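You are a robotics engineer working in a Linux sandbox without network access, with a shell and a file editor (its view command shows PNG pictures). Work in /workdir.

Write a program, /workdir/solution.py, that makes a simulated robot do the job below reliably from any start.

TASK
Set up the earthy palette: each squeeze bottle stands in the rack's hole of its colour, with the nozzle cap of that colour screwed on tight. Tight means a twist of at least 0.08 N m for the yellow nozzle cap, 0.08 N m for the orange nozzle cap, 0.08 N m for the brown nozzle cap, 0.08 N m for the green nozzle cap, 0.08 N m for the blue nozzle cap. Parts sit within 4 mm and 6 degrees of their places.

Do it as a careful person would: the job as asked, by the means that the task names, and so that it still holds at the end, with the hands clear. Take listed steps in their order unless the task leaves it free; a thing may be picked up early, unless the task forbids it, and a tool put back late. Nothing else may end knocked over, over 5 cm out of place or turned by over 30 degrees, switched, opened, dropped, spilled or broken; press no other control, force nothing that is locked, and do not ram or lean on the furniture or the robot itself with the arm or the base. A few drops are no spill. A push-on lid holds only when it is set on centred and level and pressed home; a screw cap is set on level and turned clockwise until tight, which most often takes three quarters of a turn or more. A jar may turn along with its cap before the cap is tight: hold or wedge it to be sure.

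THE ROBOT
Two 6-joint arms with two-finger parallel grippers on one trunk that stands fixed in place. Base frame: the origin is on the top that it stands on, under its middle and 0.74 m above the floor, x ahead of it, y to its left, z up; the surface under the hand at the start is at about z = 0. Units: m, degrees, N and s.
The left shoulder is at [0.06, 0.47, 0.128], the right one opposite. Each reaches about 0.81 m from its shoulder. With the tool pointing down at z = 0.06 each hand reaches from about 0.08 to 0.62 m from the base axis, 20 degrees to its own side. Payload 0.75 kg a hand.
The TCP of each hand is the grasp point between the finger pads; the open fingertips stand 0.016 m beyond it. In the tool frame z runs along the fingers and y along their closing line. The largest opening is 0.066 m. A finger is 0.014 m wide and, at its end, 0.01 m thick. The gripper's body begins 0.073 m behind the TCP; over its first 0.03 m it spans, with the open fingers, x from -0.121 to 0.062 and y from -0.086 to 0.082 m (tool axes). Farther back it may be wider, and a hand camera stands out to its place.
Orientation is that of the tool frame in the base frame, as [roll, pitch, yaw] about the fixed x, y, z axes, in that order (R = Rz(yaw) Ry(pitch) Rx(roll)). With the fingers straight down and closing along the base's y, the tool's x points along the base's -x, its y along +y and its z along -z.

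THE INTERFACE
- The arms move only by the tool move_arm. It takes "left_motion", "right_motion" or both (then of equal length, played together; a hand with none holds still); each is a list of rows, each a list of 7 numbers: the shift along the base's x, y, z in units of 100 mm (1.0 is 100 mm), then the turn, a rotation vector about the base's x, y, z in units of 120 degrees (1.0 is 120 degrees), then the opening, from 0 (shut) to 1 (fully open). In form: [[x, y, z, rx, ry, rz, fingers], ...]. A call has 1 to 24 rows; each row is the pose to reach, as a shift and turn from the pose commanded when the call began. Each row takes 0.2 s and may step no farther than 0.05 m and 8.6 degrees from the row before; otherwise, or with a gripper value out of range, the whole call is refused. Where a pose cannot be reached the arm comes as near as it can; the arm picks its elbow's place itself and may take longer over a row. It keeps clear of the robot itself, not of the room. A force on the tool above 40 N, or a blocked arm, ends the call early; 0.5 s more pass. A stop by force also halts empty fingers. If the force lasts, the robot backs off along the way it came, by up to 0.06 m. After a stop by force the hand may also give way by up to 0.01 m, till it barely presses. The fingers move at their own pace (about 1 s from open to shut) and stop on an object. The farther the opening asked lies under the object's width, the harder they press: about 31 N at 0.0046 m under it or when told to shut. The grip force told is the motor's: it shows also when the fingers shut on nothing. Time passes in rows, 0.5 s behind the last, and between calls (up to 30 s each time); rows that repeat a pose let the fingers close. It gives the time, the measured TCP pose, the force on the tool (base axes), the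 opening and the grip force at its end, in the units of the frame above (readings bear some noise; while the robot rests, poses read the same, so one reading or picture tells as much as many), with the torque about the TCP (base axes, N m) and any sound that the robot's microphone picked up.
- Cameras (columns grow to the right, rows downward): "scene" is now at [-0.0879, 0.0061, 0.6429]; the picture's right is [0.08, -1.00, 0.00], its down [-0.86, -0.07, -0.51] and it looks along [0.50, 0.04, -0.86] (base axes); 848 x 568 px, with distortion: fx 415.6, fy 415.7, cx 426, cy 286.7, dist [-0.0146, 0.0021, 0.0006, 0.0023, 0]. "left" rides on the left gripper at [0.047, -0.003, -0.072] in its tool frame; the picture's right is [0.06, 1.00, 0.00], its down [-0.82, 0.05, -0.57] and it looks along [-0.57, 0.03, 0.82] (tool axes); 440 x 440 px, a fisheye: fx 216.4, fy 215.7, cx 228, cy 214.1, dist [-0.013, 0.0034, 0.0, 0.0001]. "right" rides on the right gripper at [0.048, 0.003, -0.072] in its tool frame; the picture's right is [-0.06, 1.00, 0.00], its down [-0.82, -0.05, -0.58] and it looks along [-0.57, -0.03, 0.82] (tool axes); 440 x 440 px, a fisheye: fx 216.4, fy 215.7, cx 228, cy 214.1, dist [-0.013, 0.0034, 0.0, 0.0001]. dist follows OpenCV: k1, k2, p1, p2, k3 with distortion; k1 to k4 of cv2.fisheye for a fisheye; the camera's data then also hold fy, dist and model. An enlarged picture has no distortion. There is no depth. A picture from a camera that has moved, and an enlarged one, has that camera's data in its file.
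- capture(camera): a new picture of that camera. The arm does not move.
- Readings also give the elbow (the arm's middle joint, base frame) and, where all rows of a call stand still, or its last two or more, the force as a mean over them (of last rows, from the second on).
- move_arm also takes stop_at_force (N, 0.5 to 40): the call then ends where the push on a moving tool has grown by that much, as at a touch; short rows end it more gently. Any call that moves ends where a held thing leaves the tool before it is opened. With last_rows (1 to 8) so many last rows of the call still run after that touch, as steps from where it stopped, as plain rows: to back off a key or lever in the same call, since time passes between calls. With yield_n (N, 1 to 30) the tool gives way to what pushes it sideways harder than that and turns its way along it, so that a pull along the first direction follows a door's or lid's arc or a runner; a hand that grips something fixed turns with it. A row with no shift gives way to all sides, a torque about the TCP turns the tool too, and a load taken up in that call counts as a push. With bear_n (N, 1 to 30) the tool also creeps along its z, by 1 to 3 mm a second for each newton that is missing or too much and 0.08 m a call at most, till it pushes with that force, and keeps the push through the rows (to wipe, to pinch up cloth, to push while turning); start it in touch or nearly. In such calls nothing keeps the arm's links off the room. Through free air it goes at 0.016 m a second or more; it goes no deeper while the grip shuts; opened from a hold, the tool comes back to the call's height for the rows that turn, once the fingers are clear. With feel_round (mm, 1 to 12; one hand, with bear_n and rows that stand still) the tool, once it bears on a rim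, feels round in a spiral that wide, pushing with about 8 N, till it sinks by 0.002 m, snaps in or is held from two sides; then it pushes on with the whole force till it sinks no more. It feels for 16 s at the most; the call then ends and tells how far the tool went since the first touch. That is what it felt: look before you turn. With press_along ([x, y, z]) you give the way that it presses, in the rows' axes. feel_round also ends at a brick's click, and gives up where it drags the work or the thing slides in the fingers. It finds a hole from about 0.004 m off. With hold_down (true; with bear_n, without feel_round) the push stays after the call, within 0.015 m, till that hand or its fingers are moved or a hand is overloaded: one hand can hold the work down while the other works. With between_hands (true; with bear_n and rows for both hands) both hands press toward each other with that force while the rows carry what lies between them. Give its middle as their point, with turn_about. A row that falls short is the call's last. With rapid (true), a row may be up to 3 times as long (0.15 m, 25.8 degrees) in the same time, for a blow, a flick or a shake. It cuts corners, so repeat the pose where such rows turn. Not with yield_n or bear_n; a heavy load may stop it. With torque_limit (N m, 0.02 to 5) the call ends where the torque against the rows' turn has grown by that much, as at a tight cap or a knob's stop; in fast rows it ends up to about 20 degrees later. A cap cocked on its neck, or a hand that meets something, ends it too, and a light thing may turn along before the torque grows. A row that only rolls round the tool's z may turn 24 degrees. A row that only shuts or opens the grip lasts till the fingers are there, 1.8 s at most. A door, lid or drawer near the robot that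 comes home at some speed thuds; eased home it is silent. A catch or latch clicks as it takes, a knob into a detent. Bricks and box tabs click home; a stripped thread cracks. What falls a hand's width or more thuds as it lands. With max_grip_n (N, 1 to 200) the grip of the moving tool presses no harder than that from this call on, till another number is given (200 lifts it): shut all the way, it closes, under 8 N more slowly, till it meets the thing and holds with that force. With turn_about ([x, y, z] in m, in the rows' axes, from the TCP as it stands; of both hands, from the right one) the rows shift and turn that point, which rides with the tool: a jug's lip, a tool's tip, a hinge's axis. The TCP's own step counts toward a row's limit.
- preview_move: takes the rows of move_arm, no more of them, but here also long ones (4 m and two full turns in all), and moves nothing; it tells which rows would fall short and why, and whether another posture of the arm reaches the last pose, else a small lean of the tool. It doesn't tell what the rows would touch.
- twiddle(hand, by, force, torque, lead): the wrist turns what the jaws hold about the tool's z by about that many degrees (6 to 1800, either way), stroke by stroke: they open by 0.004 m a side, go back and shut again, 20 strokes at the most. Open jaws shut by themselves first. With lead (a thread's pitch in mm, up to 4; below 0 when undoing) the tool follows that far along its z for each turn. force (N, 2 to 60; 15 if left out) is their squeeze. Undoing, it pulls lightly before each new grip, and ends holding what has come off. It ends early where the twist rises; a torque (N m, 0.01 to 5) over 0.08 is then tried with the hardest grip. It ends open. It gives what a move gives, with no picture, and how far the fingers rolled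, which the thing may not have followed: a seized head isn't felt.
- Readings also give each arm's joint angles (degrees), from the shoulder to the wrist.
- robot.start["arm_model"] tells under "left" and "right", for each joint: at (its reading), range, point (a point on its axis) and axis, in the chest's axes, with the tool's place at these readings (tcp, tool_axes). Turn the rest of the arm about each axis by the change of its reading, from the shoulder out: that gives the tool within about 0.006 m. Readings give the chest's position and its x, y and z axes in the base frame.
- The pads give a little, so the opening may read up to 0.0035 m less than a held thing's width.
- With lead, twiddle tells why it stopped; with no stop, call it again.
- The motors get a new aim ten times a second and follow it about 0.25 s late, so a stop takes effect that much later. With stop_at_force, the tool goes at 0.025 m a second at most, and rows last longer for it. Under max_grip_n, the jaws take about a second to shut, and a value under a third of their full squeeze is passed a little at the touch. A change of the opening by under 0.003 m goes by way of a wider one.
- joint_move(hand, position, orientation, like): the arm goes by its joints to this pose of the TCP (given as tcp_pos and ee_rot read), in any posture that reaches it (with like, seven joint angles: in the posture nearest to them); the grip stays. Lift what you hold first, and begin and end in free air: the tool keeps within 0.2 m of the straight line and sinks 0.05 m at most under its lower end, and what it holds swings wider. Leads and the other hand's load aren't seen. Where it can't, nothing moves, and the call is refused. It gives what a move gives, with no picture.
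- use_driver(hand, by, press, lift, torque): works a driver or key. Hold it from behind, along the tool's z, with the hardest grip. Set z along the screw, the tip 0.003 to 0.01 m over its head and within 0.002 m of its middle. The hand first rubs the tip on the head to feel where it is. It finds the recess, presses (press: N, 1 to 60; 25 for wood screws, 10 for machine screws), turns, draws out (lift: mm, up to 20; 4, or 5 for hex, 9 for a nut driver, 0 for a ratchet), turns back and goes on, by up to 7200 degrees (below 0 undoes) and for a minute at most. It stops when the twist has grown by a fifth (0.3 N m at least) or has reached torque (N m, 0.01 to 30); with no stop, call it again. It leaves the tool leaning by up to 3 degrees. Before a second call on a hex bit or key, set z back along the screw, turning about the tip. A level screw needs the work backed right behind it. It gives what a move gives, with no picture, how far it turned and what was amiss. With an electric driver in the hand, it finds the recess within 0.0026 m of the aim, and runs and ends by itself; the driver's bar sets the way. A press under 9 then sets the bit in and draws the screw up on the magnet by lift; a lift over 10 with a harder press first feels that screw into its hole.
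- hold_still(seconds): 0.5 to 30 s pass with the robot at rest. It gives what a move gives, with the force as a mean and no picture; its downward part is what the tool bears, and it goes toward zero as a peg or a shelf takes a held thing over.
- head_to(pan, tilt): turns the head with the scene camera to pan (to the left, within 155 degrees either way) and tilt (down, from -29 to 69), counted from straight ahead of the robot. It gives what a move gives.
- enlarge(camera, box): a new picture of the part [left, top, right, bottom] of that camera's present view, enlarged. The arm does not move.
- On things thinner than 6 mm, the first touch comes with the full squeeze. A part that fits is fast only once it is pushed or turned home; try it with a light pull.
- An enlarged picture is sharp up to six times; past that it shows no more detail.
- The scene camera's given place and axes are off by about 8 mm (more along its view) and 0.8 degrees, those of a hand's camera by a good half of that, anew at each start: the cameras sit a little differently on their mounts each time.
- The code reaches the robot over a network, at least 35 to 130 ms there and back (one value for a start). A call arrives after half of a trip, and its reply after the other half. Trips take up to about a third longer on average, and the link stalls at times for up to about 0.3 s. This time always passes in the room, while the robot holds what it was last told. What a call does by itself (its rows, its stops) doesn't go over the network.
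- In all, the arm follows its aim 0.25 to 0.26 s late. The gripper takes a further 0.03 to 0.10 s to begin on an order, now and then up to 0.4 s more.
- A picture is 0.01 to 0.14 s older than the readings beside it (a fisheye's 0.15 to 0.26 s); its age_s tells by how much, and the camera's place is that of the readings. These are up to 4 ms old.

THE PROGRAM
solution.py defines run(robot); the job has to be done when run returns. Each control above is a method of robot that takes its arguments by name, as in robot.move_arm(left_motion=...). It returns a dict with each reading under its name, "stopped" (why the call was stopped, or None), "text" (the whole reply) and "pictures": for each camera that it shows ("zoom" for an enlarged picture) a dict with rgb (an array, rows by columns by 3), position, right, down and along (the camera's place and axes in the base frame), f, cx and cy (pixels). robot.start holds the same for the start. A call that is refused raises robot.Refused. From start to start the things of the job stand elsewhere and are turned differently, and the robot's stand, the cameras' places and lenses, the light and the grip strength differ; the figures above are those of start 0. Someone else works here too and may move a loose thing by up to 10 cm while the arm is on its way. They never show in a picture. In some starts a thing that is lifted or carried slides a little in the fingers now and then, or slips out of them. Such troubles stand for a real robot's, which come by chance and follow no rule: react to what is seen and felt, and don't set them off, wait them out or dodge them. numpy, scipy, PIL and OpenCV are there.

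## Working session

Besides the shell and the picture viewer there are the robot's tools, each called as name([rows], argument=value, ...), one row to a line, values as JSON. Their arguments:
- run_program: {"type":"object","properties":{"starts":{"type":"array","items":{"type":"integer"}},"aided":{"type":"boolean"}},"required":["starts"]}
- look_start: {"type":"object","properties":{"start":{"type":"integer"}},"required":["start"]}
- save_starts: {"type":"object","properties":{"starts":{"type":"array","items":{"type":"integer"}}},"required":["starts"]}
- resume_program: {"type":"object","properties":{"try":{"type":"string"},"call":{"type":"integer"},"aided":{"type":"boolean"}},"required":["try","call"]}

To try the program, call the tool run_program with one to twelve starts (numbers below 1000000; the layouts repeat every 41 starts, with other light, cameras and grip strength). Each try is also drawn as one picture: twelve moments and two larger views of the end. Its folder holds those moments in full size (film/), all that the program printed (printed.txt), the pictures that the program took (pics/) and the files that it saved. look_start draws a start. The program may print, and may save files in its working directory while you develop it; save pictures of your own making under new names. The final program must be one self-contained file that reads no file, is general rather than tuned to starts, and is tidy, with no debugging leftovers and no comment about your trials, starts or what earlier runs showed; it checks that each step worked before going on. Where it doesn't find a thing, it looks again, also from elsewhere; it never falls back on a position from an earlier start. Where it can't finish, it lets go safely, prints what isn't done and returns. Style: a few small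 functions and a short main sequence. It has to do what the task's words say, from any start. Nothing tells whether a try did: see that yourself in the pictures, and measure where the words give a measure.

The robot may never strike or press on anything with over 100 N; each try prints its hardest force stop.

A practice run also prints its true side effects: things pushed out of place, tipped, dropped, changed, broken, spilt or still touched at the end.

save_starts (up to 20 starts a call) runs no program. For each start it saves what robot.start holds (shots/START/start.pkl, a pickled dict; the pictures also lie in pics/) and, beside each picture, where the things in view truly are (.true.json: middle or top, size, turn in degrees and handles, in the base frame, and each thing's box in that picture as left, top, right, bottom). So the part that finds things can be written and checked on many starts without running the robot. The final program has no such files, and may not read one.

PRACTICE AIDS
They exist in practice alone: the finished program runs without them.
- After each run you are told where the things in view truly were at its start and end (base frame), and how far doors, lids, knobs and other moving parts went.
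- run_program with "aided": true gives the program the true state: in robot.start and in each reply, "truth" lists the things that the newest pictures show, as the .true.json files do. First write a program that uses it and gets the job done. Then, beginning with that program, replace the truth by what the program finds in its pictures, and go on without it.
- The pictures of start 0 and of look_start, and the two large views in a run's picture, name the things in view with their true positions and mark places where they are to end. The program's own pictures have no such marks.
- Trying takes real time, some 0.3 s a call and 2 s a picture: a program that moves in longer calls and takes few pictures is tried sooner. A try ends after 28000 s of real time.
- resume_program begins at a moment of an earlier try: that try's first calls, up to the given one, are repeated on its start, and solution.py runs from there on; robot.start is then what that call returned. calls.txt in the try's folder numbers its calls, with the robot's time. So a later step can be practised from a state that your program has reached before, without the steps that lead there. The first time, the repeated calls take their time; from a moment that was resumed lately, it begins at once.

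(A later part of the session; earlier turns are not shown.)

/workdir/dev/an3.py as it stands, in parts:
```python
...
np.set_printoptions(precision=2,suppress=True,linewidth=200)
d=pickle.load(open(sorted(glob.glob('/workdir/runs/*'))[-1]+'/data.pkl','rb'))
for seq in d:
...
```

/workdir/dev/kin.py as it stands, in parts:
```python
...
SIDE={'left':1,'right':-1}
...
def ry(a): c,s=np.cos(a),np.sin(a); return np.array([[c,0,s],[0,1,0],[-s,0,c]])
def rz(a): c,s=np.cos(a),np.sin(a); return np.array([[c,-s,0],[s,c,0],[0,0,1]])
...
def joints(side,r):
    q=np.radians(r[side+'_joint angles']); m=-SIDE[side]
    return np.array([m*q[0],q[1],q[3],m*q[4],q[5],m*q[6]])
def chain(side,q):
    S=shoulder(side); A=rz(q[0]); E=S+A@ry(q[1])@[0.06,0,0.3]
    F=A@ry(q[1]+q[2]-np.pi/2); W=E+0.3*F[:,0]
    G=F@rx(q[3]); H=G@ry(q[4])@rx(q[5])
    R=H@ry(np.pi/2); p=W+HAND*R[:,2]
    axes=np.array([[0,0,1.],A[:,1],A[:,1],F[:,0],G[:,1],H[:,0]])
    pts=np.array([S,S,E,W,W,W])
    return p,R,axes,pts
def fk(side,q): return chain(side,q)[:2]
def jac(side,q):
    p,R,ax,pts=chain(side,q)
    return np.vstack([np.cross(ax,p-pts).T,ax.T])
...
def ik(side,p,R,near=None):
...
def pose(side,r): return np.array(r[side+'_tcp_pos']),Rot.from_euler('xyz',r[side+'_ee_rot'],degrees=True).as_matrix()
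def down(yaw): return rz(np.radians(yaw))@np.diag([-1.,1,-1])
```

```bash
cd /workdir
cat > dev/vis.py <<'EOF'
import numpy as np, cv2
from scipy.spatial.transform import Rotation as Rot
from scipy.optimize import least_squares
class View:
    def __init__(s,pic):
        s.rgb=pic['rgb']; s.p=np.array(pic['position'],float)
        s.R=Rot.from_matrix(np.array([pic['right'],pic['down'],pic['along']]).T).as_matrix()
        s.f=np.array([pic['f'],pic.get('fy',pic['f'])]); s.c=np.array([pic['cx'],pic['cy']]); s.model=pic.get('model'); s.k=pic.get('dist')
        s.img=s.rgb.astype(np.float32)
    def local(s,C):
        x=C[...,:2]/np.maximum(C[...,2:],1e-3); r2=(x*x).sum(-1,keepdims=True)
        if s.model=='fisheye':
            r=np.linalg.norm(C[...,:2],axis=-1,keepdims=True)+1e-12; t=np.arctan2(r,C[...,2:]); t2=t*t
            x=C[...,:2]/r*t*(1+t2*(s.k[0]+t2*(s.k[1]+t2*(s.k[2]+t2*s.k[3]))))
        elif s.model=='radial':
            k1,k2,p1,p2=s.k[:4]; a,b=x[...,:1],x[...,1:]
            x=x*(1+r2*(k1+k2*r2))+np.concatenate([2*p1*a*b+p2*(r2+2*a*a),p1*(r2+2*b*b)+2*p2*a*b],-1)
        return x*s.f+s.c
    def project(s,P): return s.local((P-s.p)@s.R)
    def sample(s,uv,img=None):
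        img=s.img if img is None else img
        sh=uv.shape[:-1]; u=uv.reshape(sh[0],-1,2).astype(np.float32)
        return cv2.remap(img,u[...,0],u[...,1],cv2.INTER_LINEAR,borderValue=0).reshape(*sh,*img.shape[2:])
def rack_edges():
    P,T=[],[]
    def rect(cx,cy,w,h,n,m):
        for t in (np.arange(n)+.5)/n-.5:
            for g in (-1,1): P.append((cx+t*w,cy+g*h/2,0)); T.append((1,0,0))
        for t in (np.arange(m)+.5)/m-.5:
            for g in (-1,1): P.append((cx+g*w/2,cy+t*h,0)); T.append((0,1,0))
    rect(0,0,.33,.082,30,10)
    for i in range(5):
        x=.064*(i-2); rect(x,-.029,.046,.018,6,3)
        for a in np.arange(24)*np.pi/12: P.append((x+.0207*np.cos(a),.007+.0207*np.sin(a),0)); T.append((-np.sin(a),np.cos(a),0))
    return np.array(P),np.array(T,float)
def find_edges(v,P,T,reach):
    uv=v.project(P); t=v.project(P+1e-4*T)-uv; t/=np.linalg.norm(t,axis=1,keepdims=True)+1e-12; n=t[:,::-1]*[1,-1]
    k=np.arange(-reach-2,reach+2.1,.5)
    prof=sum(v.sample(uv[:,None]+k[None,:,None]*n[:,None]+o*t[:,None]) for o in (-1,0,1))/3
    g=np.linalg.norm(prof[:,4:]-prof[:,:-4],axis=-1); k=k[2:-2]
    dark=(np.minimum(prof[:,4:].max(-1),prof[:,:-4].max(-1))<38); g[dark]=0
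    i=np.clip((g*np.exp(-.5*(k/reach)**2)).argmax(1),1,len(k)-2); j=np.arange(len(i))
    a,b,c=g[j,i-1],g[j,i],g[j,i+1]
    d=k[i]+.5*np.clip((a-c)/(2*(a-2*b+c)-1e-6),-1,1)
    ok=(b>15)&(b>=a)&(b>=c)
    return uv+d[:,None]*n,n,ok
def fit_cam(v,P,T,reaches=(12,8,5,3,2,2)):
    for reach in reaches:
        uv,n,ok=find_edges(v,P,T,reach); p0,R0=v.p,v.R
        def res(x): return ((v.local((P[ok]-p0-x[:3])@(Rot.from_rotvec(x[3:]).as_matrix()@R0))-uv[ok])*n[ok]).sum(1)
        s=least_squares(res,np.zeros(6),loss='cauchy',f_scale=reach/5,x_scale=[.01]*3+[.05]*3)
        v.p=p0+s.x[:3]; v.R=Rot.from_rotvec(s.x[3:]).as_matrix()@R0
    return (np.abs(s.fun)<.7).sum(),np.median(np.abs(s.fun))
EOF
cat > dev/an4.py <<'EOF'
import pickle,glob,sys
from vis import *
from kin import *
np.set_printoptions(precision=1,suppress=True,linewidth=200)
for st in (13,15):
    rk,d=pickle.load(open(glob.glob(f'/workdir/runs/008_start{st}/data.pkl')[0],'rb'))
    P,T=rack_edges(); Rr=rz(np.radians(rk['yaw'])); P=P@Rr.T+rk['centre']+[0,0,.017]; T=T@Rr.T
    out=[]
    for h,r,pic in d:
        best=None
        for k in range(12):
            v=View(pic); p0,R0=v.p,v.R
            if k: v.R=Rot.from_rotvec(np.random.normal(size=3)*.04).as_matrix()@v.R
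            sc=fit_cam(v,P,T)
            if best is None or sc[0]>best[0][0]: best=(sc,v)
            if sc[0]>200: break
        sc,v=best
        p,R=pose(h,r); dR=v.R@R0.T; tcp=v.p+dR@(p-p0); q=ik(h,p,R,joints(h,r))
        qt=ik(h,tcp,dR@R,q)
        print(h[0],sc[0],'%.2f'%sc[1],np.degrees(q).round(0),'dtcp',(tcp-p)*1000,'drot',Rot.from_matrix(dR).as_rotvec(degrees=True),'dq',np.degrees(qt-q))
        out.append((h,q,p,R,p0,R0,v.p,v.R,sc[0]))
    pickle.dump(out,open(f'cal{st}.pkl','wb'))
EOF
cd dev; python3 an4.py
```

```text
l 244 0.15 [-54.  20.  68.   0.  92. -54.] dtcp [2.6 4.6 1.3] drot [ 0.5  0.5 -1.2] dq [ 0.6  0.  -0.3 -0.1  0.9  1.9]
l 191 0.13 [-57.  32.  55.  -1.  94.  -8.] dtcp [3.5 3.7 0.9] drot [ 0.3  1.  -1.2] dq [ 0.8  0.5 -1.  -0.6  1.4  1.9]
l 233 0.16 [-57.  33.  53.  -1.  96.  42.] dtcp [2.2 3.  1.5] drot [ 0.5  1.2 -1.1] dq [ 0.7  0.7 -1.4 -0.7  1.8  1.7]
l 189 0.12 [-56.  13.  84.   1.  83. -86.] dtcp [2.9 5.6 1.2] drot [ 0.8  0.7 -1.2] dq [ 0.8  0.1 -0.4 -0.1  1.3  2.1]
l 231 0.19 [-48.   1.  94.  -1.  86.  23.] dtcp [1.  2.5 0.8] drot [ 0.2  0.8 -1.1] dq [ 0.6  0.3 -0.5 -0.4  0.9  1.8]
l 235 0.20 [-42.  -6.  97.  -1.  90.  48.] dtcp [0.4 1.4 0.8] drot [ 0.2  1.2 -1.2] dq [ 0.6  0.5 -0.7 -0.6  1.2  1.7]
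l 206 0.16 [-53.  -6. 107.  -6.  50.  10.] dtcp [ 2.3  3.1 -1.2] drot [ 0.5  0.4 -1.1] dq [ 1.   0.2 -0.2 -1.2  0.9  2.6]
l 237 0.19 [-64. -15. 125.   5.  21.  -7.] dtcp [ 3.8  3.4 -2.7] drot [ 0.9 -0.2 -0.7] dq [ 1.2  0.1  0.1 -2.9  0.4  4.5]
l 238 0.18 [-57.  33.  49.  -0. 119.   3.] dtcp [4.1 2.8 2. ] drot [ 0.2  1.5 -1. ] dq [ 0.9  1.  -1.9 -0.5  1.9  1.9]
l 238 0.13 [-71.  10.  85.  24.  77. -74.] dtcp [3.9 5.5 0.8] drot [ 1.3  0.1 -0.7] dq [ 0.7 -0.2  0.1  0.   0.6  1.8]
l 250 0.16 [-48.   1. 100. -23.  58. -41.] dtcp [ 2.1  3.8 -1.2] drot [ 0.3 -0.1 -1.3] dq [ 0.8  0.1  0.  -0.5  0.8  2.1]
l 238 0.15 [-54.  20.  69.   0.  92. -54.] dtcp [2.7 4.8 0.9] drot [ 0.5  0.5 -1.2] dq [ 0.7  0.  -0.2 -0.1  0.9  1.9]
r 263 0.08 [54. 20. 69. -0. 92. 54.] dtcp [-4.7  3.2 -2.8] drot [ 3.6 -0.3 -0.2] dq [-0.1 -2.4  4.2  1.9 -4.9 -0. ]
r 215 0.09 [58. 32. 56.  1. 93.  8.] dtcp [-3.3  7.5 -2.3] drot [ 3.7  0.1 -0.2] dq [-0.1 -1.6  3.3  2.1 -4.7  0.1]
r 249 0.10 [ 57.  32.  54.   1.  95. -43.] dtcp [-6.5 11.  -2.8] drot [ 3.8 -0.1 -0.1] dq [ 0.5 -1.5  3.1  2.  -4.9  0.5]
r 225 0.08 [56. 13. 84. -1. 83. 86.] dtcp [-7.1  1.7 -2.9] drot [ 3.6 -0.1 -0.4] dq [ 0.  -2.4  4.   1.9 -4.6  0.1]
r 248 0.13 [ 48.   1.  95.   1.  85. -22.] dtcp [-3.3  9.6 -2.6] drot [ 3.7 -0.6 -0.4] dq [ 0.3 -1.1  1.9  2.1 -4.   0.3]
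r 238 0.15 [ 42.  -6.  98.   1.  89. -48.] dtcp [-4.1 10.7 -2.7] drot [ 3.8 -1.1 -0.2] dq [ 0.6 -1.4  2.1  2.1 -4.   0.6]
r 250 0.11 [ 54.  -5. 107.   5.  49.  -9.] dtcp [-1.4  6.7  5. ] drot [ 3.5 -0.3 -0.9] dq [ 0.2 -0.8  1.1  1.7 -3.3  0.4]
r 105 0.36 [ 64. -15. 125.  -8.  20.  10.] dtcp [-12.9   5.1   9.6] drot [ 3.3 -2.2 -0.6] dq [  3.8  -1.6   1.7 -14.6  -2.7  16.4]
r 263 0.10 [ 57.  33.  51.  -0. 117.  -3.] dtcp [-5.   6.3 -7.2] drot [ 3.7  0.2 -0. ] dq [ 0.  -2.2  4.4  2.3 -5.3  0.2]
r 258 0.09 [ 71.  11.  86. -24.  76.  75.] dtcp [-6.6  2.8 -2.5] drot [3.2 0.8 0.5] dq [ 0.2 -1.7  2.6  1.5 -3.6  1. ]
r 253 0.09 [ 48.   1. 100.  23.  58.  40.] dtcp [-1.   3.3  2.2] drot [ 3.3 -0.9 -1.7] dq [ 0.1 -1.6  2.7  2.1 -4.4 -0.5]
r 270 0.08 [54. 20. 69. -0. 91. 54.] dtcp [-5.   3.3 -2.5] drot [ 3.6 -0.4 -0.2] dq [-0.  -2.4  4.2  1.7 -4.9  0.1]
l 248 0.14 [-54.  20.  69.   0.  91. -54.] dtcp [-3.6  1.9 -1.3] drot [-1.2  1.1  1.5] dq [ 0.5 -1.   1.8 -1.6 -1.1 -1. ]
l 174 0.12 [-57.  32.  56.  -1.  93.  -8.] dtcp [-1.4  3.2 -1.5] drot [-1.3  1.5  1.5] dq [ 0.8 -1.3  2.4 -2.  -1.5 -0.6]
l 241 0.16 [-57.  33.  54.  -1.  95.  42.] dtcp [ 0.4  2.4 -1.2] drot [-1.3  1.5  1.5] dq [ 1.  -0.8  1.6 -1.9 -1.1 -0.6]
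l 174 0.12 [-56.  13.  85.   1.  83. -86.] dtcp [-3.1  0.4 -0.9] drot [-1.   1.5  1.8] dq [ 0.6 -0.3  0.7 -1.9 -0.3 -0.9]
l 236 0.17 [-48.   1.  94.  -1.  86.  22.] dtcp [-1.2  1.5 -1. ] drot [-1.6  1.1  1.8] dq [ 1.1 -0.7  1.1 -1.9 -0.8 -0.5]
l 235 0.19 [-42.  -6.  98.  -1.  90.  48.] dtcp [ 0.2  0.2 -0.8] drot [-1.7  1.2  1.6] dq [ 1.3 -0.2  0.4 -2.1 -0.5 -0.2]
l 228 0.16 [-53.  -6. 107.  -6.  50.   9.] dtcp [ 0.4  1.7 -1. ] drot [-1.8  1.6  1.8] dq [ 1.  -0.5  1.  -2.3 -1.  -0.2]
l 238 0.14 [-64. -15. 125.   6.  20.  -8.] dtcp [ 3.1  1.9 -2.3] drot [-1.7  1.9  1.8] dq [ 1.  -0.   0.8 -2.5 -1.4 -0.1]
l 210 0.14 [-57.  33.  50.  -0. 118.   3.] dtcp [ 0.1  3.8 -1.2] drot [-1.   1.4  1.3] dq [ 1.  -1.1  2.1 -1.9 -1.1 -0.4]
l 244 0.16 [-71.  11.  86.  25.  77. -75.] dtcp [-2.9  3.6 -4.7] drot [-1.1  1.3  1.8] dq [ 0.4 -0.7  1.5 -1.3 -0.8 -1.8]
l 242 0.16 [-48.   1. 100. -23.  58. -41.] dtcp [-1.3  0.   0.6] drot [-1.3  1.6  1.7] dq [ 0.5 -0.4  0.8 -1.9 -0.6 -0.7]
l 243 0.13 [-54.  20.  69.   0.  92. -54.] dtcp [-2.9  1.9 -1.4] drot [-1.2  1.3  1.5] dq [ 0.6 -0.9  1.7 -1.7 -1.  -0.9]
r 221 0.23 [54. 20. 69.  0. 91. 54.] dtcp [ 8.9  5.4 -6.8] drot [-1.8 -1.8 -2.9] dq [ 0.6  2.5 -2.5 -2.6  0.5  3.4]
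r 163 0.18 [58. 32. 55.  1. 93.  8.] dtcp [ 6.2  9.1 -8.1] drot [-2.4 -1.7 -3. ] dq [ 1.   4.1 -5.5 -2.7  2.5  3.8]
r 210 0.24 [ 57.  33.  55.   1.  94. -42.] dtcp [-0.1  7.9 -7.5] drot [-2.4 -3.  -2.8] dq [ 1.9  2.2 -2.4 -3.7  0.6  4.6]
r 169 0.19 [56. 13. 84. -1. 83. 86.] dtcp [ 9.9  2.2 -6.7] drot [-1.2 -2.  -2.4] dq [ 0.1  1.6 -1.  -2.3 -0.6  2.9]
r 185 0.33 [ 48.   1.  94.   1.  86. -22.] dtcp [ 3.4  7.5 -7.1] drot [-2.7 -2.3 -2.5] dq [ 2.2  2.  -1.1 -3.4 -0.3  5.1]
r 227 0.37 [ 42.  -6.  98.   1.  89. -48.] dtcp [ 0.8  7.  -7.1] drot [-2.9 -2.5 -2.6] dq [ 3.   1.2  0.  -3.6 -1.   5.8]
r 192 0.21 [ 54.  -5. 107.   5.  49.  -9.] dtcp [ 4.1 11.7 -4. ] drot [-1.6 -0.4 -1.9] dq [ 1.8  2.8 -2.8 -3.8  0.8  5.1]
r 190 0.26 [ 64. -15. 125.  -7.  20.   9.] dtcp [ 0.5 14.1 -0.3] drot [-0.5 -0.1 -0.7] dq [ 1.7  2.6 -2.7 -5.6  0.9  6.6]
r 184 0.25 [ 57.  33.  49.  -0. 118.  -3.] dtcp [ 4.6  7.3 -9.3] drot [-2.8 -2.4 -2.8] dq [ 0.9  3.4 -3.8 -2.3  1.6  3.7]
r 223 0.22 [ 71.  11.  86. -24.  77.  75.] dtcp [10.4  8.5 -0.6] drot [ 0.4 -2.2 -2.1] dq [-0.   2.3 -2.4 -2.2  0.2  2.5]
r 218 0.21 [ 48.   1. 100.  23.  58.  40.] dtcp [ 5.7  7.8 -7.4] drot [-2.1 -0.6 -1.6] dq [ 1.3  2.3 -2.1 -3.3 -0.3  3.9]
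r 234 0.21 [54. 20. 69. -0. 92. 54.] dtcp [ 9.3  5.3 -7.3] drot [-1.7 -1.8 -2.9] dq [ 0.5  2.5 -2.4 -2.4  0.4  3.3]
```

```bash
cd /workdir/dev; cat > an5.py <<'EOF'
import pickle,sys
from vis import *
from kin import *
np.set_printoptions(precision=2,suppress=True,linewidth=200)
def grav(h,q):
    p,R,ax,pts=chain(h,q); S,E,W=pts[0],pts[2],pts[3]
    ms=[(0.8,(S+E)/2,1),(0.7,(E+W)/2,2),(0.9,W+0.09*R[:,2]-0.01*R[:,0],5)]
    return np.array([sum(m*np.cross(c-pts[j],[0,0,-9.81])@ax[j] for m,c,k in ms if k>=j) for j in range(6)])
for st in (13,15):
  d=pickle.load(open(f'cal{st}.pkl','rb'))
  for flex in (0,1):
    def res(x,show=False):
        out=[]
        dR=rz(x[-1]); c=np.array([.3,0,.048])
        for k,h in enumerate(SIDE):
            y=x[k*18:k*18+18]; rr=[]
            for hh,q,p,R,p0,R0,pc,Rc,sc in d:
                if hh!=h or sc<150: continue
                pt,Rt=fk(h,q+y[:6]+flex*y[12:18]*grav(h,q))
                cp=pt+Rt@(R.T@(p0-p)+y[6:9]); cR=Rt@Rot.from_rotvec(y[9:12]).as_matrix()@R.T@R0
                pc=c+dR@(pc-c)+x[-4:-1]; Rc=dR@Rc
                e=Rot.from_matrix(Rc@cR.T).as_rotvec()
                rr.append(np.r_[(pc-cp+np.cross(e,c-pc))*1000,np.degrees(e)*4])
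            out+=list(np.ravel(rr))+list(y[:6]/.04)+list(y[6:9]/.004)+list(y[9:12]/.008)+list(y[12:]/.02)
            if show: print(st,h,'flex',flex,'dq',np.degrees(y[:6]),'cam',y[6:9]*1000,np.degrees(y[9:12]),'fl',np.degrees(y[12:]),'\n     rms',np.sqrt((np.array(rr)**2).mean(0))/[1,1,1,4,4,4])
        if show: print('  rack',x[-4:-1]*1000,np.degrees(x[-1]))
        return np.r_[out,x[-4:-1]/.005,x[-1]/.02]
    s=least_squares(res,np.zeros(40),x_scale=.01); res(s.x,True)
EOF
python3 an5.py
```

```text
13 left flex 0 dq [ 1.27 -0.39  0.21 -0.24  1.3   1.38] cam [-0.93  1.24 -0.62] [ 0.26 -0.33  0.04] fl [-0.  0.  0. -0.  0. -0.] 
     rms [0.3  0.3  0.25 0.06 0.15 0.06]
13 right flex 0 dq [ 0.27 -0.27 -0.2   2.   -2.5  -0.57] cam [-3.55 -3.54  4.05] [-0.02 -0.16  0.01] fl [-0.  0.  0. -0.  0.  0.] 
     rms [0.32 0.4  0.45 0.08 0.12 0.05]
  rack [4.65 5.73 1.87] 0.9946262925532268
13 left flex 1 dq [ 1.14 -0.67 -0.11 -0.25  1.29  1.3 ] cam [-0.93  1.06 -0.97] [ 0.25 -0.32  0.04] fl [ 0.    0.03  0.12 -0.04 -0.25 -0.02] 
     rms [0.24 0.27 0.23 0.04 0.14 0.06]
13 right flex 1 dq [ 0.37 -0.84  0.44  2.01 -2.6  -0.47] cam [-3.51 -3.36  3.89] [-0.   -0.13  0.01] fl [-0.    0.05 -0.09 -0.18  0.14 -0.04] 
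     rms [0.32 0.36 0.24 0.06 0.12 0.05]
  rack [3.33 5.47 2.32] 0.9711440682226464
15 left flex 0 dq [ 0.59  0.32 -0.89 -1.95  0.43 -1.1 ] cam [1.91 1.34 2.16] [-0.07 -0.27 -0.06] fl [-0. -0. -0. -0. -0.  0.] 
     rms [0.27 0.28 0.35 0.07 0.18 0.07]
15 right flex 0 dq [ 0.62  0.6  -0.65 -2.89  0.03  3.03] cam [-6.09  2.96  3.87] [0.12 0.7  0.07] fl [-0. -0. -0. -0. -0. -0.] 
     rms [0.23 0.4  0.39 0.11 0.33 0.08]
  rack [ 1.3  -3.48  1.79] 0.24551614774958444
15 left flex 1 dq [ 0.6   0.71 -1.47 -1.96  0.44 -1.05] cam [1.92 1.38 0.88] [-0.08 -0.23 -0.06] fl [-0.   -0.03  0.11 -0.38 -0.43 -0.11] 
     rms [0.35 0.27 0.28 0.06 0.15 0.07]
15 right flex 1 dq [ 0.54  0.66 -0.43 -2.9   0.07  3.01] cam [-6.01  2.93  3.15] [0.11 0.7  0.07] fl [-0.   -0.01 -0.06 -0.07 -0.16 -0.11] 
     rms [0.23 0.4  0.29 0.11 0.33 0.07]
  rack [ 1.74 -3.98  2.59] 0.19681060180217502
```

```bash
cd /workdir
cd dev; sed -e 's/x\[-4:-1\]\/.005,x\[-1\]\/.02/x[-4:-1]\/.0002,x[-1]\/.003/; s/for flex in (0,1)/for flex in (0,)/' an5.py > an6.py; echo "    pickle.dump(s.x,open(f'x{st}.pkl','wb'))" >> an6.py; python3 an6.py
cat > mo2.py <<'EOF'
import numpy as np, pickle
from kin import *
LOG=open('log.txt','w')
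np.set_printoptions(precision=2,suppress=True,linewidth=170)
def log(*a): print(*a,file=LOG,flush=True)
BAND=np.radians([0.13,1.05,0.45,0.18,0.25,0.15])
def tool(yaw,tilt=0,az=0):
    return rz(np.radians(az))@ry(-np.radians(tilt))@rz(-np.radians(az))@down(yaw)
def rv(R): return Rot.from_matrix(R).as_rotvec()
class Bot:
    def __init__(s,robot,st):
        s.robot=robot; s.r=robot.start
        x=pickle.load(open(f'/workdir/dev/x{st}.pkl','rb')); s.off={'left':x[:6],'right':x[18:24]}
        s.open={h:1 if s.r[h+'_gripper_force']<3 else 0 for h in SIDE}; s.lag={h:np.zeros(6) for h in SIDE}
    def q(s,h):
        q=joints(h,s.r); p,R=pose(h,s.r); p0,R0=fk(h,q); J=jac(h,q); W=np.array([1e4]*3+[1e3]*3)
        A=np.vstack([J*W[:,None],np.eye(6)*1e3]); return q+np.linalg.lstsq(A,np.r_[W*np.r_[p-p0,rv(R@R0.T)],np.zeros(6)],rcond=None)[0]+s.off[h]
    def pose(s,h): return fk(h,s.q(h))
    def play(s,h,qs,opening=None,**kw):
        if opening is not None: s.open[h]=opening
        for k in range(0,len(qs),24):
            q0=s.q(h); lag=s.lag[h]; p0,R0=fk(h,q0+lag-s.off[h]); rows=[]
            for q in qs[k:k+24]:
                lag=np.clip(lag+np.clip((q-q0)/np.radians(.15),-2,2)*BAND,-BAND,BAND); q0=q
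                p,R=fk(h,q+lag-s.off[h]); rows.append([float(x) for x in (*((p-p0)*10),*(np.degrees(rv(R@R0.T))/120),s.open[h])])
            s.r=s.robot.move_arm(**{h+'_motion':rows},**kw); s.lag[h]=np.clip(q+lag-s.q(h),-BAND,BAND)
            if s.r['stopped']: log('STOP',s.r['stopped']); s.lag={h:np.zeros(6) for h in SIDE}; return False
        return True
    def line(s,h,p,R,step=0.03,turn=6):
        q=s.q(h); p0,R0=fk(h,q); w=rv(R@R0.T)
        n=int(max(np.linalg.norm(p-p0)/step,np.degrees(np.linalg.norm(w))/turn))+1; qs=[]
        for i in range(1,n+1):
            q=ik(h,p0+(p-p0)*i/n,Rot.from_rotvec(w*i/n).as_matrix()@R0,q); qs.append(q)
        return qs
    def go(s,h,p,R,opening=None,step=0.03,**kw): return s.play(h,s.line(h,np.array(p,float),R,step),opening,**kw)
    def err(s,h,p,R):
        pm,Rm=s.pose(h); return np.r_[(p-pm)*1000,np.degrees(rv(R@Rm.T))]
    def fine(s,h,p,R,tol=.7,n=6,**kw):
        es=[]
        for i in range(n):
            s.go(h,p,R,**kw); e=s.err(h,p,R); es.append(round(float(np.linalg.norm(e[:3])),1))
            if es[-1]<tol and np.linalg.norm(e[3:])<.5: break
        log('fine',es,e)
    def grip(s,h,o,**kw):
        s.open[h]=o; s.r=s.robot.move_arm(**{h+'_motion':[[0,0,0,0,0,0,o]]*2},**kw); log('grip',s.r[h+'_grip_width'],s.r[h+'_gripper_force'],s.r['stopped'])
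    def truth(s,name): return [t for t in s.r['truth'] if t['name']==name][0]
    def show(s,h,*names):
        log('  ',s.r['clock'],s.pose(h)[0]*1000,s.r[h+'_contact_force'],s.r[h+'_ft_torque'],s.r[h+'_grip_width'],*[(n[:2]+n.split()[-1][0],t['centre'],t['tilt'],t['yaw']) for n in names for t in s.r['truth'] if t['name']==n])
    def text(s): log('|'.join(l for l in s.r['text'].split('\n') if not l.startswith(('left_','right_','chest','head','clock','left joints','right joints'))))
    def zoom(s,P,w=60):
        from vis import View
        c=s.robot.start['pictures']['scene'] if 'scene' in s.robot.start['pictures'] else s.robot.capture(camera='scene')['pictures']['scene']
        u,v=View(c).project(np.array(P)); s.robot.enlarge(camera='scene',box=[int(u-w*1.4),int(v-w),int(u+w*1.4),int(v+w)])
EOF
cd ..; cat > solution.py <<'EOF'
import sys; sys.path.insert(0,'/workdir/dev')
from mo2 import *
def run(robot):
    b=Bot(robot,15); B='brown squeeze bottle'; C='brown nozzle cap'; K='paint bottle rack'
    rk=b.truth(K); hole=np.array(rk['centre'])+rz(np.radians(rk['yaw']))@[0,.007,.017]
    b.go('right',[0.36,-0.36,0.3],down(0))
    h='left'; c=np.array(b.truth(B)['centre']); R=tool(-50)
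    b.fine(h,c+[0,0,.09],R); b.fine(h,c+[0,0,.012],R,step=.015); b.show(h,B); b.grip(h,0); b.show(h,B)
    robot.capture(camera=h)
    b.go(h,c+[0,0,.065],R); b.show(h,B)
    b.fine(h,hole+[0,0,.063+.008],R); b.show(h,B); log(hole)
    robot.capture(camera=h); b.zoom(hole+[0,0,.04])
    for z in (-.004,-.012,-.02,-.027):
        b.go(h,hole+[0,0,.063+z],R,step=.004); b.show(h,B,K); b.text()
    b.grip(h,.85); b.show(h,B,K)
    b.go(h,hole+[0,0,.11],R); b.go(h,[0.33,0.3,0.22],R); b.show(h,B,K)
    h='right'; c=np.array(b.truth(C)['centre']); R=tool(50); c[2]=.014
    b.fine(h,c+[0,0,.08],R); b.fine(h,c+[0,0,.018],R,step=.015); b.show(h,C); b.grip(h,0); b.show(h,C)
    robot.capture(camera=h)
    b.go(h,c+[0,0,.14],R); b.show(h,C)
    top=np.array(b.truth(B)['centre'])+[0,0,.051]
    b.fine(h,top+[0,0,.018+.006],R); b.show(h,C,B); robot.capture(camera=h); b.zoom(top,40)
    for z in (0,-.003,-.006,-.009,-.012):
        b.go(h,top+[0,0,.018+z],R,step=.003); b.show(h,C,B); b.text()
    b.zoom(top,40)
    for k in range(3):
        b.r=robot.twiddle(hand=h,by=360,lead=3,torque=0.12); b.show(h,C,B,K); b.text(); b.zoom(top,40)
EOF
```

```text
13 left flex 0 dq [ 0.54  0.06 -0.11 -0.26  1.14  1.33] cam [-1.18  0.99 -0.35] [ 0.25 -0.31  0.04] fl [ 0.  0. -0.  0.  0. -0.] 
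     rms [0.28 0.24 0.63 0.05 0.15 0.05]
13 right flex 0 dq [ 0.29 -1.55  1.68  2.12 -2.97 -0.02] cam [-2.16 -2.89  5.63] [ 0.07 -0.34  0.03] fl [-0. -0.  0.  0.  0. -0.] 
     rms [0.89 0.81 1.9  0.15 0.2  0.12]
  rack [0.11 0.29 0.02] 0.3379417656055708
15 left flex 0 dq [ 0.67 -0.22 -0.02 -1.93  0.16 -1.1 ] cam [2.4  1.54 3.24] [-0.06 -0.31 -0.07] fl [-0. -0.  0.  0.  0. -0.] 
     rms [0.32 0.37 0.58 0.07 0.18 0.07]
15 right flex 0 dq [ 0.89  0.96 -0.88 -2.85 -0.1   3.21] cam [-6.23  3.36  4.26] [0.16 0.7  0.06] fl [-0.  0.  0. -0. -0. -0.] 
     rms [0.62 0.62 0.9  0.11 0.36 0.1 ]
  rack [ 0.05 -0.26  0.03] 0.3216570234526343
```

run_program(starts=[15], aided=true)

```text
start 15: the program ran to its end; ended at 151 s after 59 calls; force stops 0; side effects: none; picture: runs/010_start15/film.png
truly, at the start (base frame, m): paint bottle rack middle [0.294, -0.021, 0.031], turned -91.0 degrees; yellow squeeze bottle middle [0.344, 0.29, 0.065], turned -134.0 degrees; orange squeeze bottle middle [0.153, 0.223, 0.065], turned -176.0 degrees; brown squeeze bottle middle [0.406, 0.087, 0.065], turned -61.0 degrees; green squeeze bottle middle [0.197, 0.4, 0.051], turned 36.0 degrees; blue squeeze bottle middle [0.161, 0.131, 0.065], turned -8.0 degrees; yellow nozzle cap middle [0.439, -0.037, 0.037], turned 60.0 degrees; orange nozzle cap middle [0.316, -0.312, 0.037], turned -153.0 degrees; brown nozzle cap middle [0.428, -0.215, 0.037], turned 148.0 degrees; green nozzle cap middle [0.162, -0.204, 0.037], turned 66.0 degrees; blue nozzle cap middle [0.212, -0.359, 0.037], turned 37.0 degrees; bottle work board middle [0.301, -0.021, 0.007], turned -91.0 degrees; palette leaflet middle [0.577, -0.002, 0.133], turned -90.0 degrees
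truly, at the end (base frame, m): paint bottle rack middle [0.294, -0.022, 0.031], turned -91.0 degrees; yellow squeeze bottle middle [0.344, 0.29, 0.065], turned -134.0 degrees; orange squeeze bottle middle [0.153, 0.223, 0.065], turned -176.0 degrees; brown squeeze bottle middle [0.301, -0.023, 0.073], turned -59.0 degrees; green squeeze bottle middle [0.197, 0.4, 0.051], turned 36.0 degrees; blue squeeze bottle middle [0.161, 0.131, 0.065], turned -8.0 degrees; yellow nozzle cap middle [0.439, -0.037, 0.037], turned 60.0 degrees; orange nozzle cap middle [0.316, -0.312, 0.037], turned -153.0 degrees; brown nozzle cap middle [0.301, -0.023, 0.138], turned 13.0 degrees; green nozzle cap middle [0.162, -0.204, 0.037], turned 66.0 degrees; blue nozzle cap middle [0.212, -0.359, 0.037], turned 37.0 degrees; bottle work board middle [0.301, -0.021, 0.007], turned -91.0 degrees; palette leaflet middle [0.577, -0.002, 0.133], turned -90.0 degrees
```

```bash
cd /workdir; cat $(ls -d runs/* | tail -1)/log.txt
```

```text
fine [5.7, 2.1, 1.5, 1.2, 1.4, 1.3] [ 0.49  0.95  0.81 -0.09  0.01  0.12]
fine [5.5, 5.5, 1.5, 2.1, 2.1, 2.7] [ 1.72 -1.4   1.46 -0.39 -0.63 -0.31]
   14.1 [404.28  88.4   75.54] [2.7, -1.7, -5.9] [-0.17, -0.26, 0.0] 0.0657 ('brb', [0.406, 0.087, 0.065], 0, -61.0)
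grip 0.0389 25.9 None
   15.5 [403.54  87.52  75.91] [6.1, -6.9, 0.4] [0.07, 0.2, -0.04] 0.0389 ('brb', [0.404, 0.086, 0.065], 0, -61.0)
   16.5 [405.19  86.66 125.8 ] [0.5, -1.7, -9.4] [-0.28, -0.15, 0.02] 0.0389 ('brb', [0.406, 0.085, 0.115], 0, -61.0)
fine [5.3, 3.8, 3.3, 1.7, 1.5, 1.2] [-0.62  0.11  0.96 -0.03 -0.03 -0.  ]
   22.2 [301.62 -21.23 118.04] [10.6, -21.7, 2.3] [-0.25, -0.24, 0.03] 0.0389 ('brb', [0.302, -0.023, 0.107], 1, -61.0)
[ 0.3  -0.02  0.05]
   23.7 [301.4  -21.07 111.12] [9.3, -18.9, 4.2] [0.36, 0.03, 0.05] 0.0389 ('brb', [0.302, -0.023, 0.1], 1, -61.0) ('par', [0.294, -0.021, 0.031], 0, -91.0)

   25.1 [300.63 -20.04  94.29] [11.1, -23.4, 1.8] [0.36, 0.15, 0.07] 0.0389 ('brb', [0.301, -0.022, 0.083], 0, -61.0) ('par', [0.294, -0.021, 0.031], 0, -91.0)

   25.8 [299.85 -19.3   86.91] [7.5, -17.9, 3.0] [0.33, 0.06, 0.0] 0.0389 ('brb', [0.3, -0.021, 0.076], 0, -61.0) ('par', [0.294, -0.021, 0.031], 0, -91.0)

   26.6 [301.18 -21.66  83.91] [3.4, -5.4, 7.7] [0.52, 0.34, -0.04] 0.0389 ('brb', [0.301, -0.023, 0.073], 0, -61.0) ('par', [0.294, -0.022, 0.031], 0, -91.0)

grip 0.0559 0.0 None
   27.8 [302.02 -22.67  83.91] [2.0, -1.6, 4.7] [0.3, 0.2, -0.02] 0.0559 ('brb', [0.302, -0.023, 0.073], 0, -61.0) ('par', [0.294, -0.022, 0.031], 0, -91.0)
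   31.8 [329.56 298.13 227.31] [12.0, -6.9, 4.6] [-0.1, -0.33, 0.05] 0.0559 ('brb', [0.302, -0.023, 0.073], 0, -61.0) ('par', [0.294, -0.022, 0.031], 0, -91.0)
fine [8.3, 10.0, 0.5] [-0.28 -0.03  0.42 -0.03  0.08 -0.3 ]
fine [1.8, 2.8, 0.6] [-0.25  0.14  0.53 -0.04 -0.08  0.13]
   38.8 [ 428.25 -215.14   31.47] [-9.9, -5.7, -2.6] [0.12, -0.36, 0.03] 0.066 ('brc', [0.428, -0.215, 0.037], 0, 148.0)
grip 0.0272 26.1 None
   40.3 [ 429.25 -214.76   32.96] [-8.5, -5.9, 0.1] [0.22, -0.26, -0.05] 0.0272 ('brc', [0.427, -0.214, 0.038], 0, 149.0)
   42.0 [ 429.85 -213.45  152.31] [0.6, 0.1, -7.8] [0.23, -0.16, -0.05] 0.0272 ('brc', [0.427, -0.212, 0.156], 0, 149.0)
fine [2.3, 2.9, 0.9, 0.9, 0.6] [ 0.07  0.6  -0.09 -0.01  0.05 -0.14]
   47.5 [301.93 -23.6  148.09] [10.9, 20.2, 3.6] [-0.21, 0.22, -0.01] 0.0272 ('brc', [0.301, -0.023, 0.152], 0, 150.0) ('brb', [0.302, -0.023, 0.073], 0, -61.0)
   48.8 [301.62 -24.74 140.57] [4.8, 9.4, 6.0] [-0.32, 0.13, 0.07] 0.0272 ('brc', [0.3, -0.024, 0.144], 0, 150.0) ('brb', [0.301, -0.024, 0.073], 0, -61.0)

   49.6 [301.71 -24.46 140.28] [-4.2, -8.8, -0.6] [-0.23, 0.03, 0.0] 0.0272 ('brc', [0.3, -0.024, 0.144], 0, 149.0) ('brb', [0.301, -0.023, 0.073], 0, -61.0)

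   50.5 [302.73 -21.03 137.81] [0.9, 0.8, 3.9] [-0.41, 0.07, -0.01] 0.0272 ('brc', [0.301, -0.02, 0.142], 1, 149.0) ('brb', [0.302, -0.022, 0.073], 2, -61.0)

   51.5 [302.06 -21.93 134.92] [8.1, 15.0, 15.6] [-0.25, -0.11, -0.04] 0.0272 ('brc', [0.301, -0.021, 0.139], 0, 150.0) ('brb', [0.301, -0.021, 0.073], 0, -61.0)

   52.5 [301.79 -22.38 134.66] [8.1, 14.6, 18.7] [-0.41, 0.1, 0.0] 0.0271 ('brc', [0.3, -0.022, 0.139], 0, 150.0) ('brb', [0.3, -0.021, 0.073], 0, -61.0)

   92.5 [304.62 -26.19 139.63] [-1.1, -2.9, -0.7] [-0.05, -0.05, 0.32] 0.0425 ('brc', [0.301, -0.023, 0.138], 0, 10.0) ('brb', [0.301, -0.023, 0.073], 0, -62.0) ('par', [0.294, -0.022, 0.031], 0, -91.0)
fingers rolled: 141.0|strokes: 5|stopped: the twist at the wrist rose to the torque asked for
   146.2 [306.17 -27.6  185.23] [-6.1, -12.1, -8.3] [0.34, -0.11, 0.19] 0.0647 ('brc', [0.301, -0.023, 0.138], 0, 13.0) ('brb', [0.301, -0.023, 0.073], 0, -59.0) ('par', [0.294, -0.022, 0.031], 0, -91.0)
stopped: the force on the tool changed by as much as was asked; the commanded pose is now the measured one|fingers rolled: 2.0|strokes: 3
   150.5 [306.17 -27.5  185.82] [-2.1, -3.1, -3.0] [0.1, -0.02, 0.19] 0.0 ('brc', [0.301, -0.023, 0.138], 0, 13.0) ('brb', [0.301, -0.023, 0.073], 0, -59.0) ('par', [0.294, -0.022, 0.031], 0, -91.0)
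fingers rolled: 0.0|strokes: 0|stopped: the jaws are shut, and hold nothing
```

```bash
cd /workdir; cat > dev/mont.py <<'EOF'
import sys,glob,cv2,numpy as np
def mont(files,cols=3,w=560,out='/workdir/pics/a.png'):
    ims=[]
    for f in files:
        im=cv2.imread(f) if isinstance(f,str) else f
        h=int(w*.72); s=min(w/im.shape[1],h/im.shape[0]); im=cv2.resize(im,None,fx=s,fy=s,interpolation=cv2.INTER_AREA)
        t=np.zeros((h,w,3),np.uint8); t[:min(h,im.shape[0]),:min(w,im.shape[1])]=im[:h,:w]
        if isinstance(f,str): cv2.putText(t,f.split('/')[-1][:-4],(4,16),0,.5,(255,255,0),1)
        ims.append(t)
    while len(ims)%cols: ims.append(0*ims[0])
    cv2.imwrite(out,np.vstack([np.hstack(ims[i:i+cols]) for i in range(0,len(ims),cols)]))
if __name__=='__main__':
    d=sorted(glob.glob('/workdir/runs/*'+(sys.argv[1] if len(sys.argv)>1 else '')))[-1]
    fs=[f for f in sorted(glob.glob(d+'/pics/*.png')) if '/000_' not in f]
    if len(sys.argv)>3: fs=[f for f in fs if int(sys.argv[2])<=int(f.split('/')[-1].split('_')[0])<=int(sys.argv[3])]
    mont(fs[:12],3 if len(fs)<=9 else 4,480 if len(fs)<=9 else 400)
EOF
python3 dev/mont.py
```

```text
(no output)
```

View /workdir/pics/a.png

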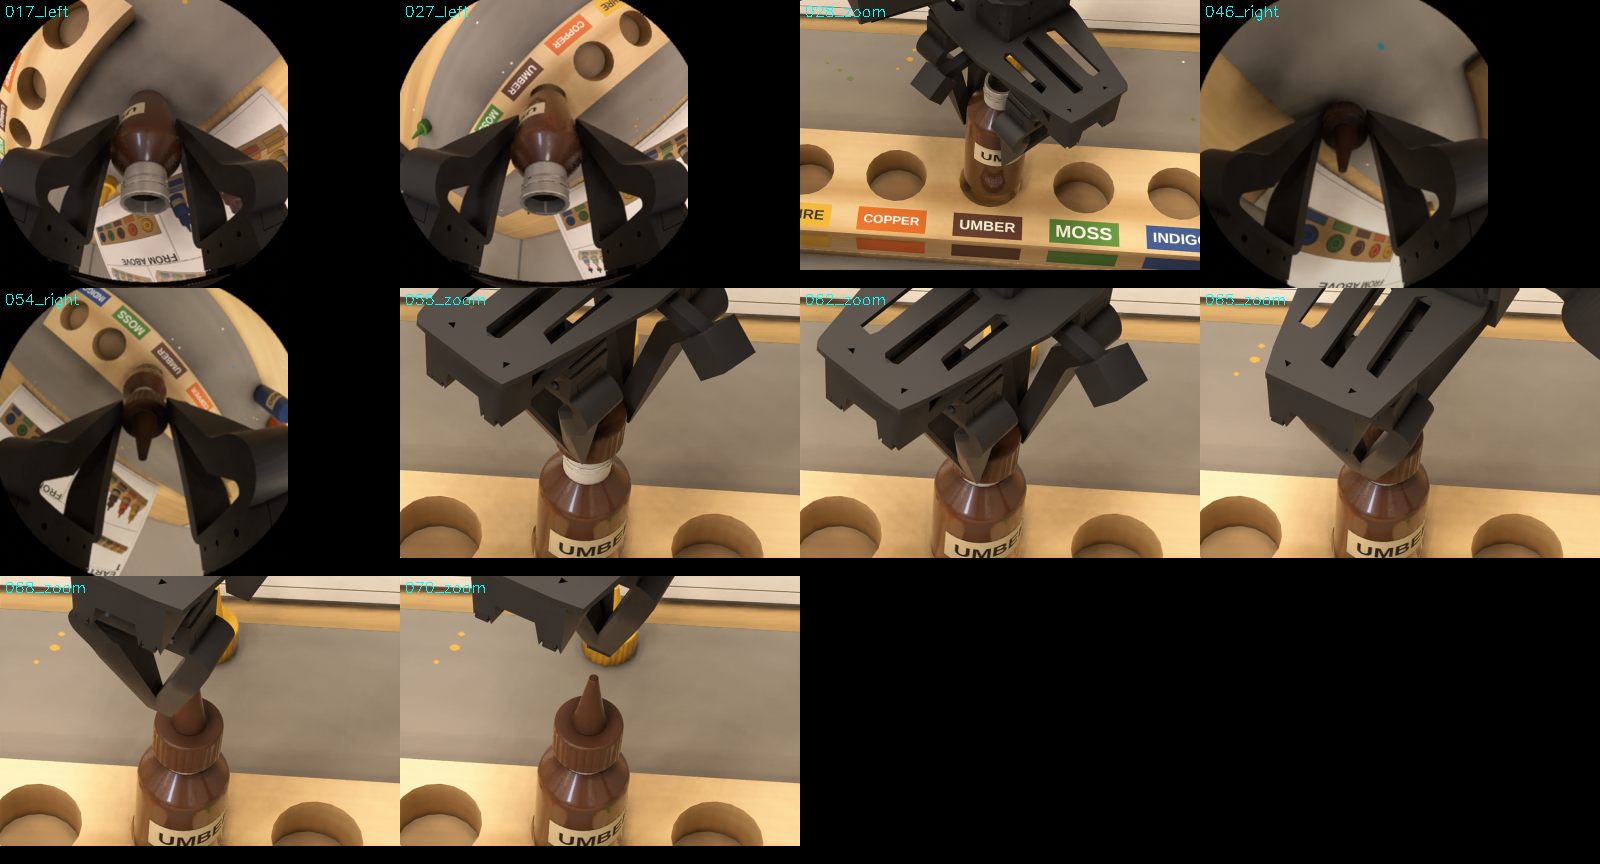

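```bash
cd /workdir; sed -n 54,66p runs/010_start15/calls.txt; cat > solution.py <<'EOF'
import sys; sys.path.insert(0,'/workdir/dev')
from mo2 import *
def run(robot):
    b=Bot(robot,15); B='brown squeeze bottle'; C='brown nozzle cap'; K='paint bottle rack'; h='right'
    def turn(d,**kw):
        n=int(abs(d)/20)+1; p,R=pose(h,b.r)
        b.r=robot.move_arm(right_motion=[[0,0,0,*[float(x) for x in R[:,2]*d*i/n/120],b.open[h]] for i in range(1,n+1)],**kw)
        if b.r['stopped']: log(b.r['stopped'])
    for k in range(3):
        for i in range(10):
            turn(15); b.show(h,C,B)
            if 'sound' in b.r['text']: b.text()
        b.grip(h,.6); turn(-150); b.show(h,C,B); b.grip(h,0)
EOF
```

```text
54 92.5 s twiddle
55 92.6 s enlarge
56 146.2 s twiddle
57 146.3 s enlarge
58 150.5 s twiddle
59 150.5 s enlarge
```

resume_program(try="runs/010_start15", call=62, aided=true)

```text
refused: call: 1 to 59 in that try
```

resume_program(try="runs/010_start15", call=52, aided=true)

```text
start 15: the program ran to its end; ended at 91 s after 39 calls; force stops 0; side effects: pb brown is still touched; picture: runs/011_start15/film.png
truly, at the start (base frame, m): paint bottle rack middle [0.294, -0.021, 0.031], turned -91.0 degrees; yellow squeeze bottle middle [0.344, 0.29, 0.065], turned -134.0 degrees; orange squeeze bottle middle [0.153, 0.223, 0.065], turned -176.0 degrees; brown squeeze bottle middle [0.406, 0.087, 0.065], turned -61.0 degrees; green squeeze bottle middle [0.197, 0.4, 0.051], turned 36.0 degrees; blue squeeze bottle middle [0.161, 0.131, 0.065], turned -8.0 degrees; yellow nozzle cap middle [0.439, -0.037, 0.037], turned 60.0 degrees; orange nozzle cap middle [0.316, -0.312, 0.037], turned -153.0 degrees; brown nozzle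 cap middle [0.428, -0.215, 0.037], turned 148.0 degrees; green nozzle cap middle [0.162, -0.204, 0.037], turned 66.0 degrees; blue nozzle cap middle [0.212, -0.359, 0.037], turned 37.0 degrees; bottle work board middle [0.301, -0.021, 0.007], turned -91.0 degrees; palette leaflet middle [0.577, -0.002, 0.133], turned -90.0 degrees
truly, at the end (base frame, m): paint bottle rack middle [0.294, -0.029, 0.031], turned -91.0 degrees; yellow squeeze bottle middle [0.344, 0.29, 0.065], turned -134.0 degrees; orange squeeze bottle middle [0.153, 0.223, 0.065], turned -176.0 degrees; brown squeeze bottle middle [0.301, -0.028, 0.074], turned -14.0 degrees; green squeeze bottle middle [0.197, 0.4, 0.051], turned 36.0 degrees; blue squeeze bottle middle [0.161, 0.131, 0.065], turned -8.0 degrees; yellow nozzle cap middle [0.439, -0.037, 0.037], turned 60.0 degrees; orange nozzle cap middle [0.316, -0.312, 0.037], turned -153.0 degrees; brown nozzle cap middle [0.426, -0.287, 0.037], turned 149.0 degrees; green nozzle cap middle [0.162, -0.204, 0.037], turned 66.0 degrees; blue nozzle cap middle [0.212, -0.359, 0.037], turned 37.0 degrees; bottle work board middle [0.301, -0.021, 0.007], turned -91.0 degrees; palette leaflet middle [0.577, -0.002, 0.133], turned -90.0 degrees
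```

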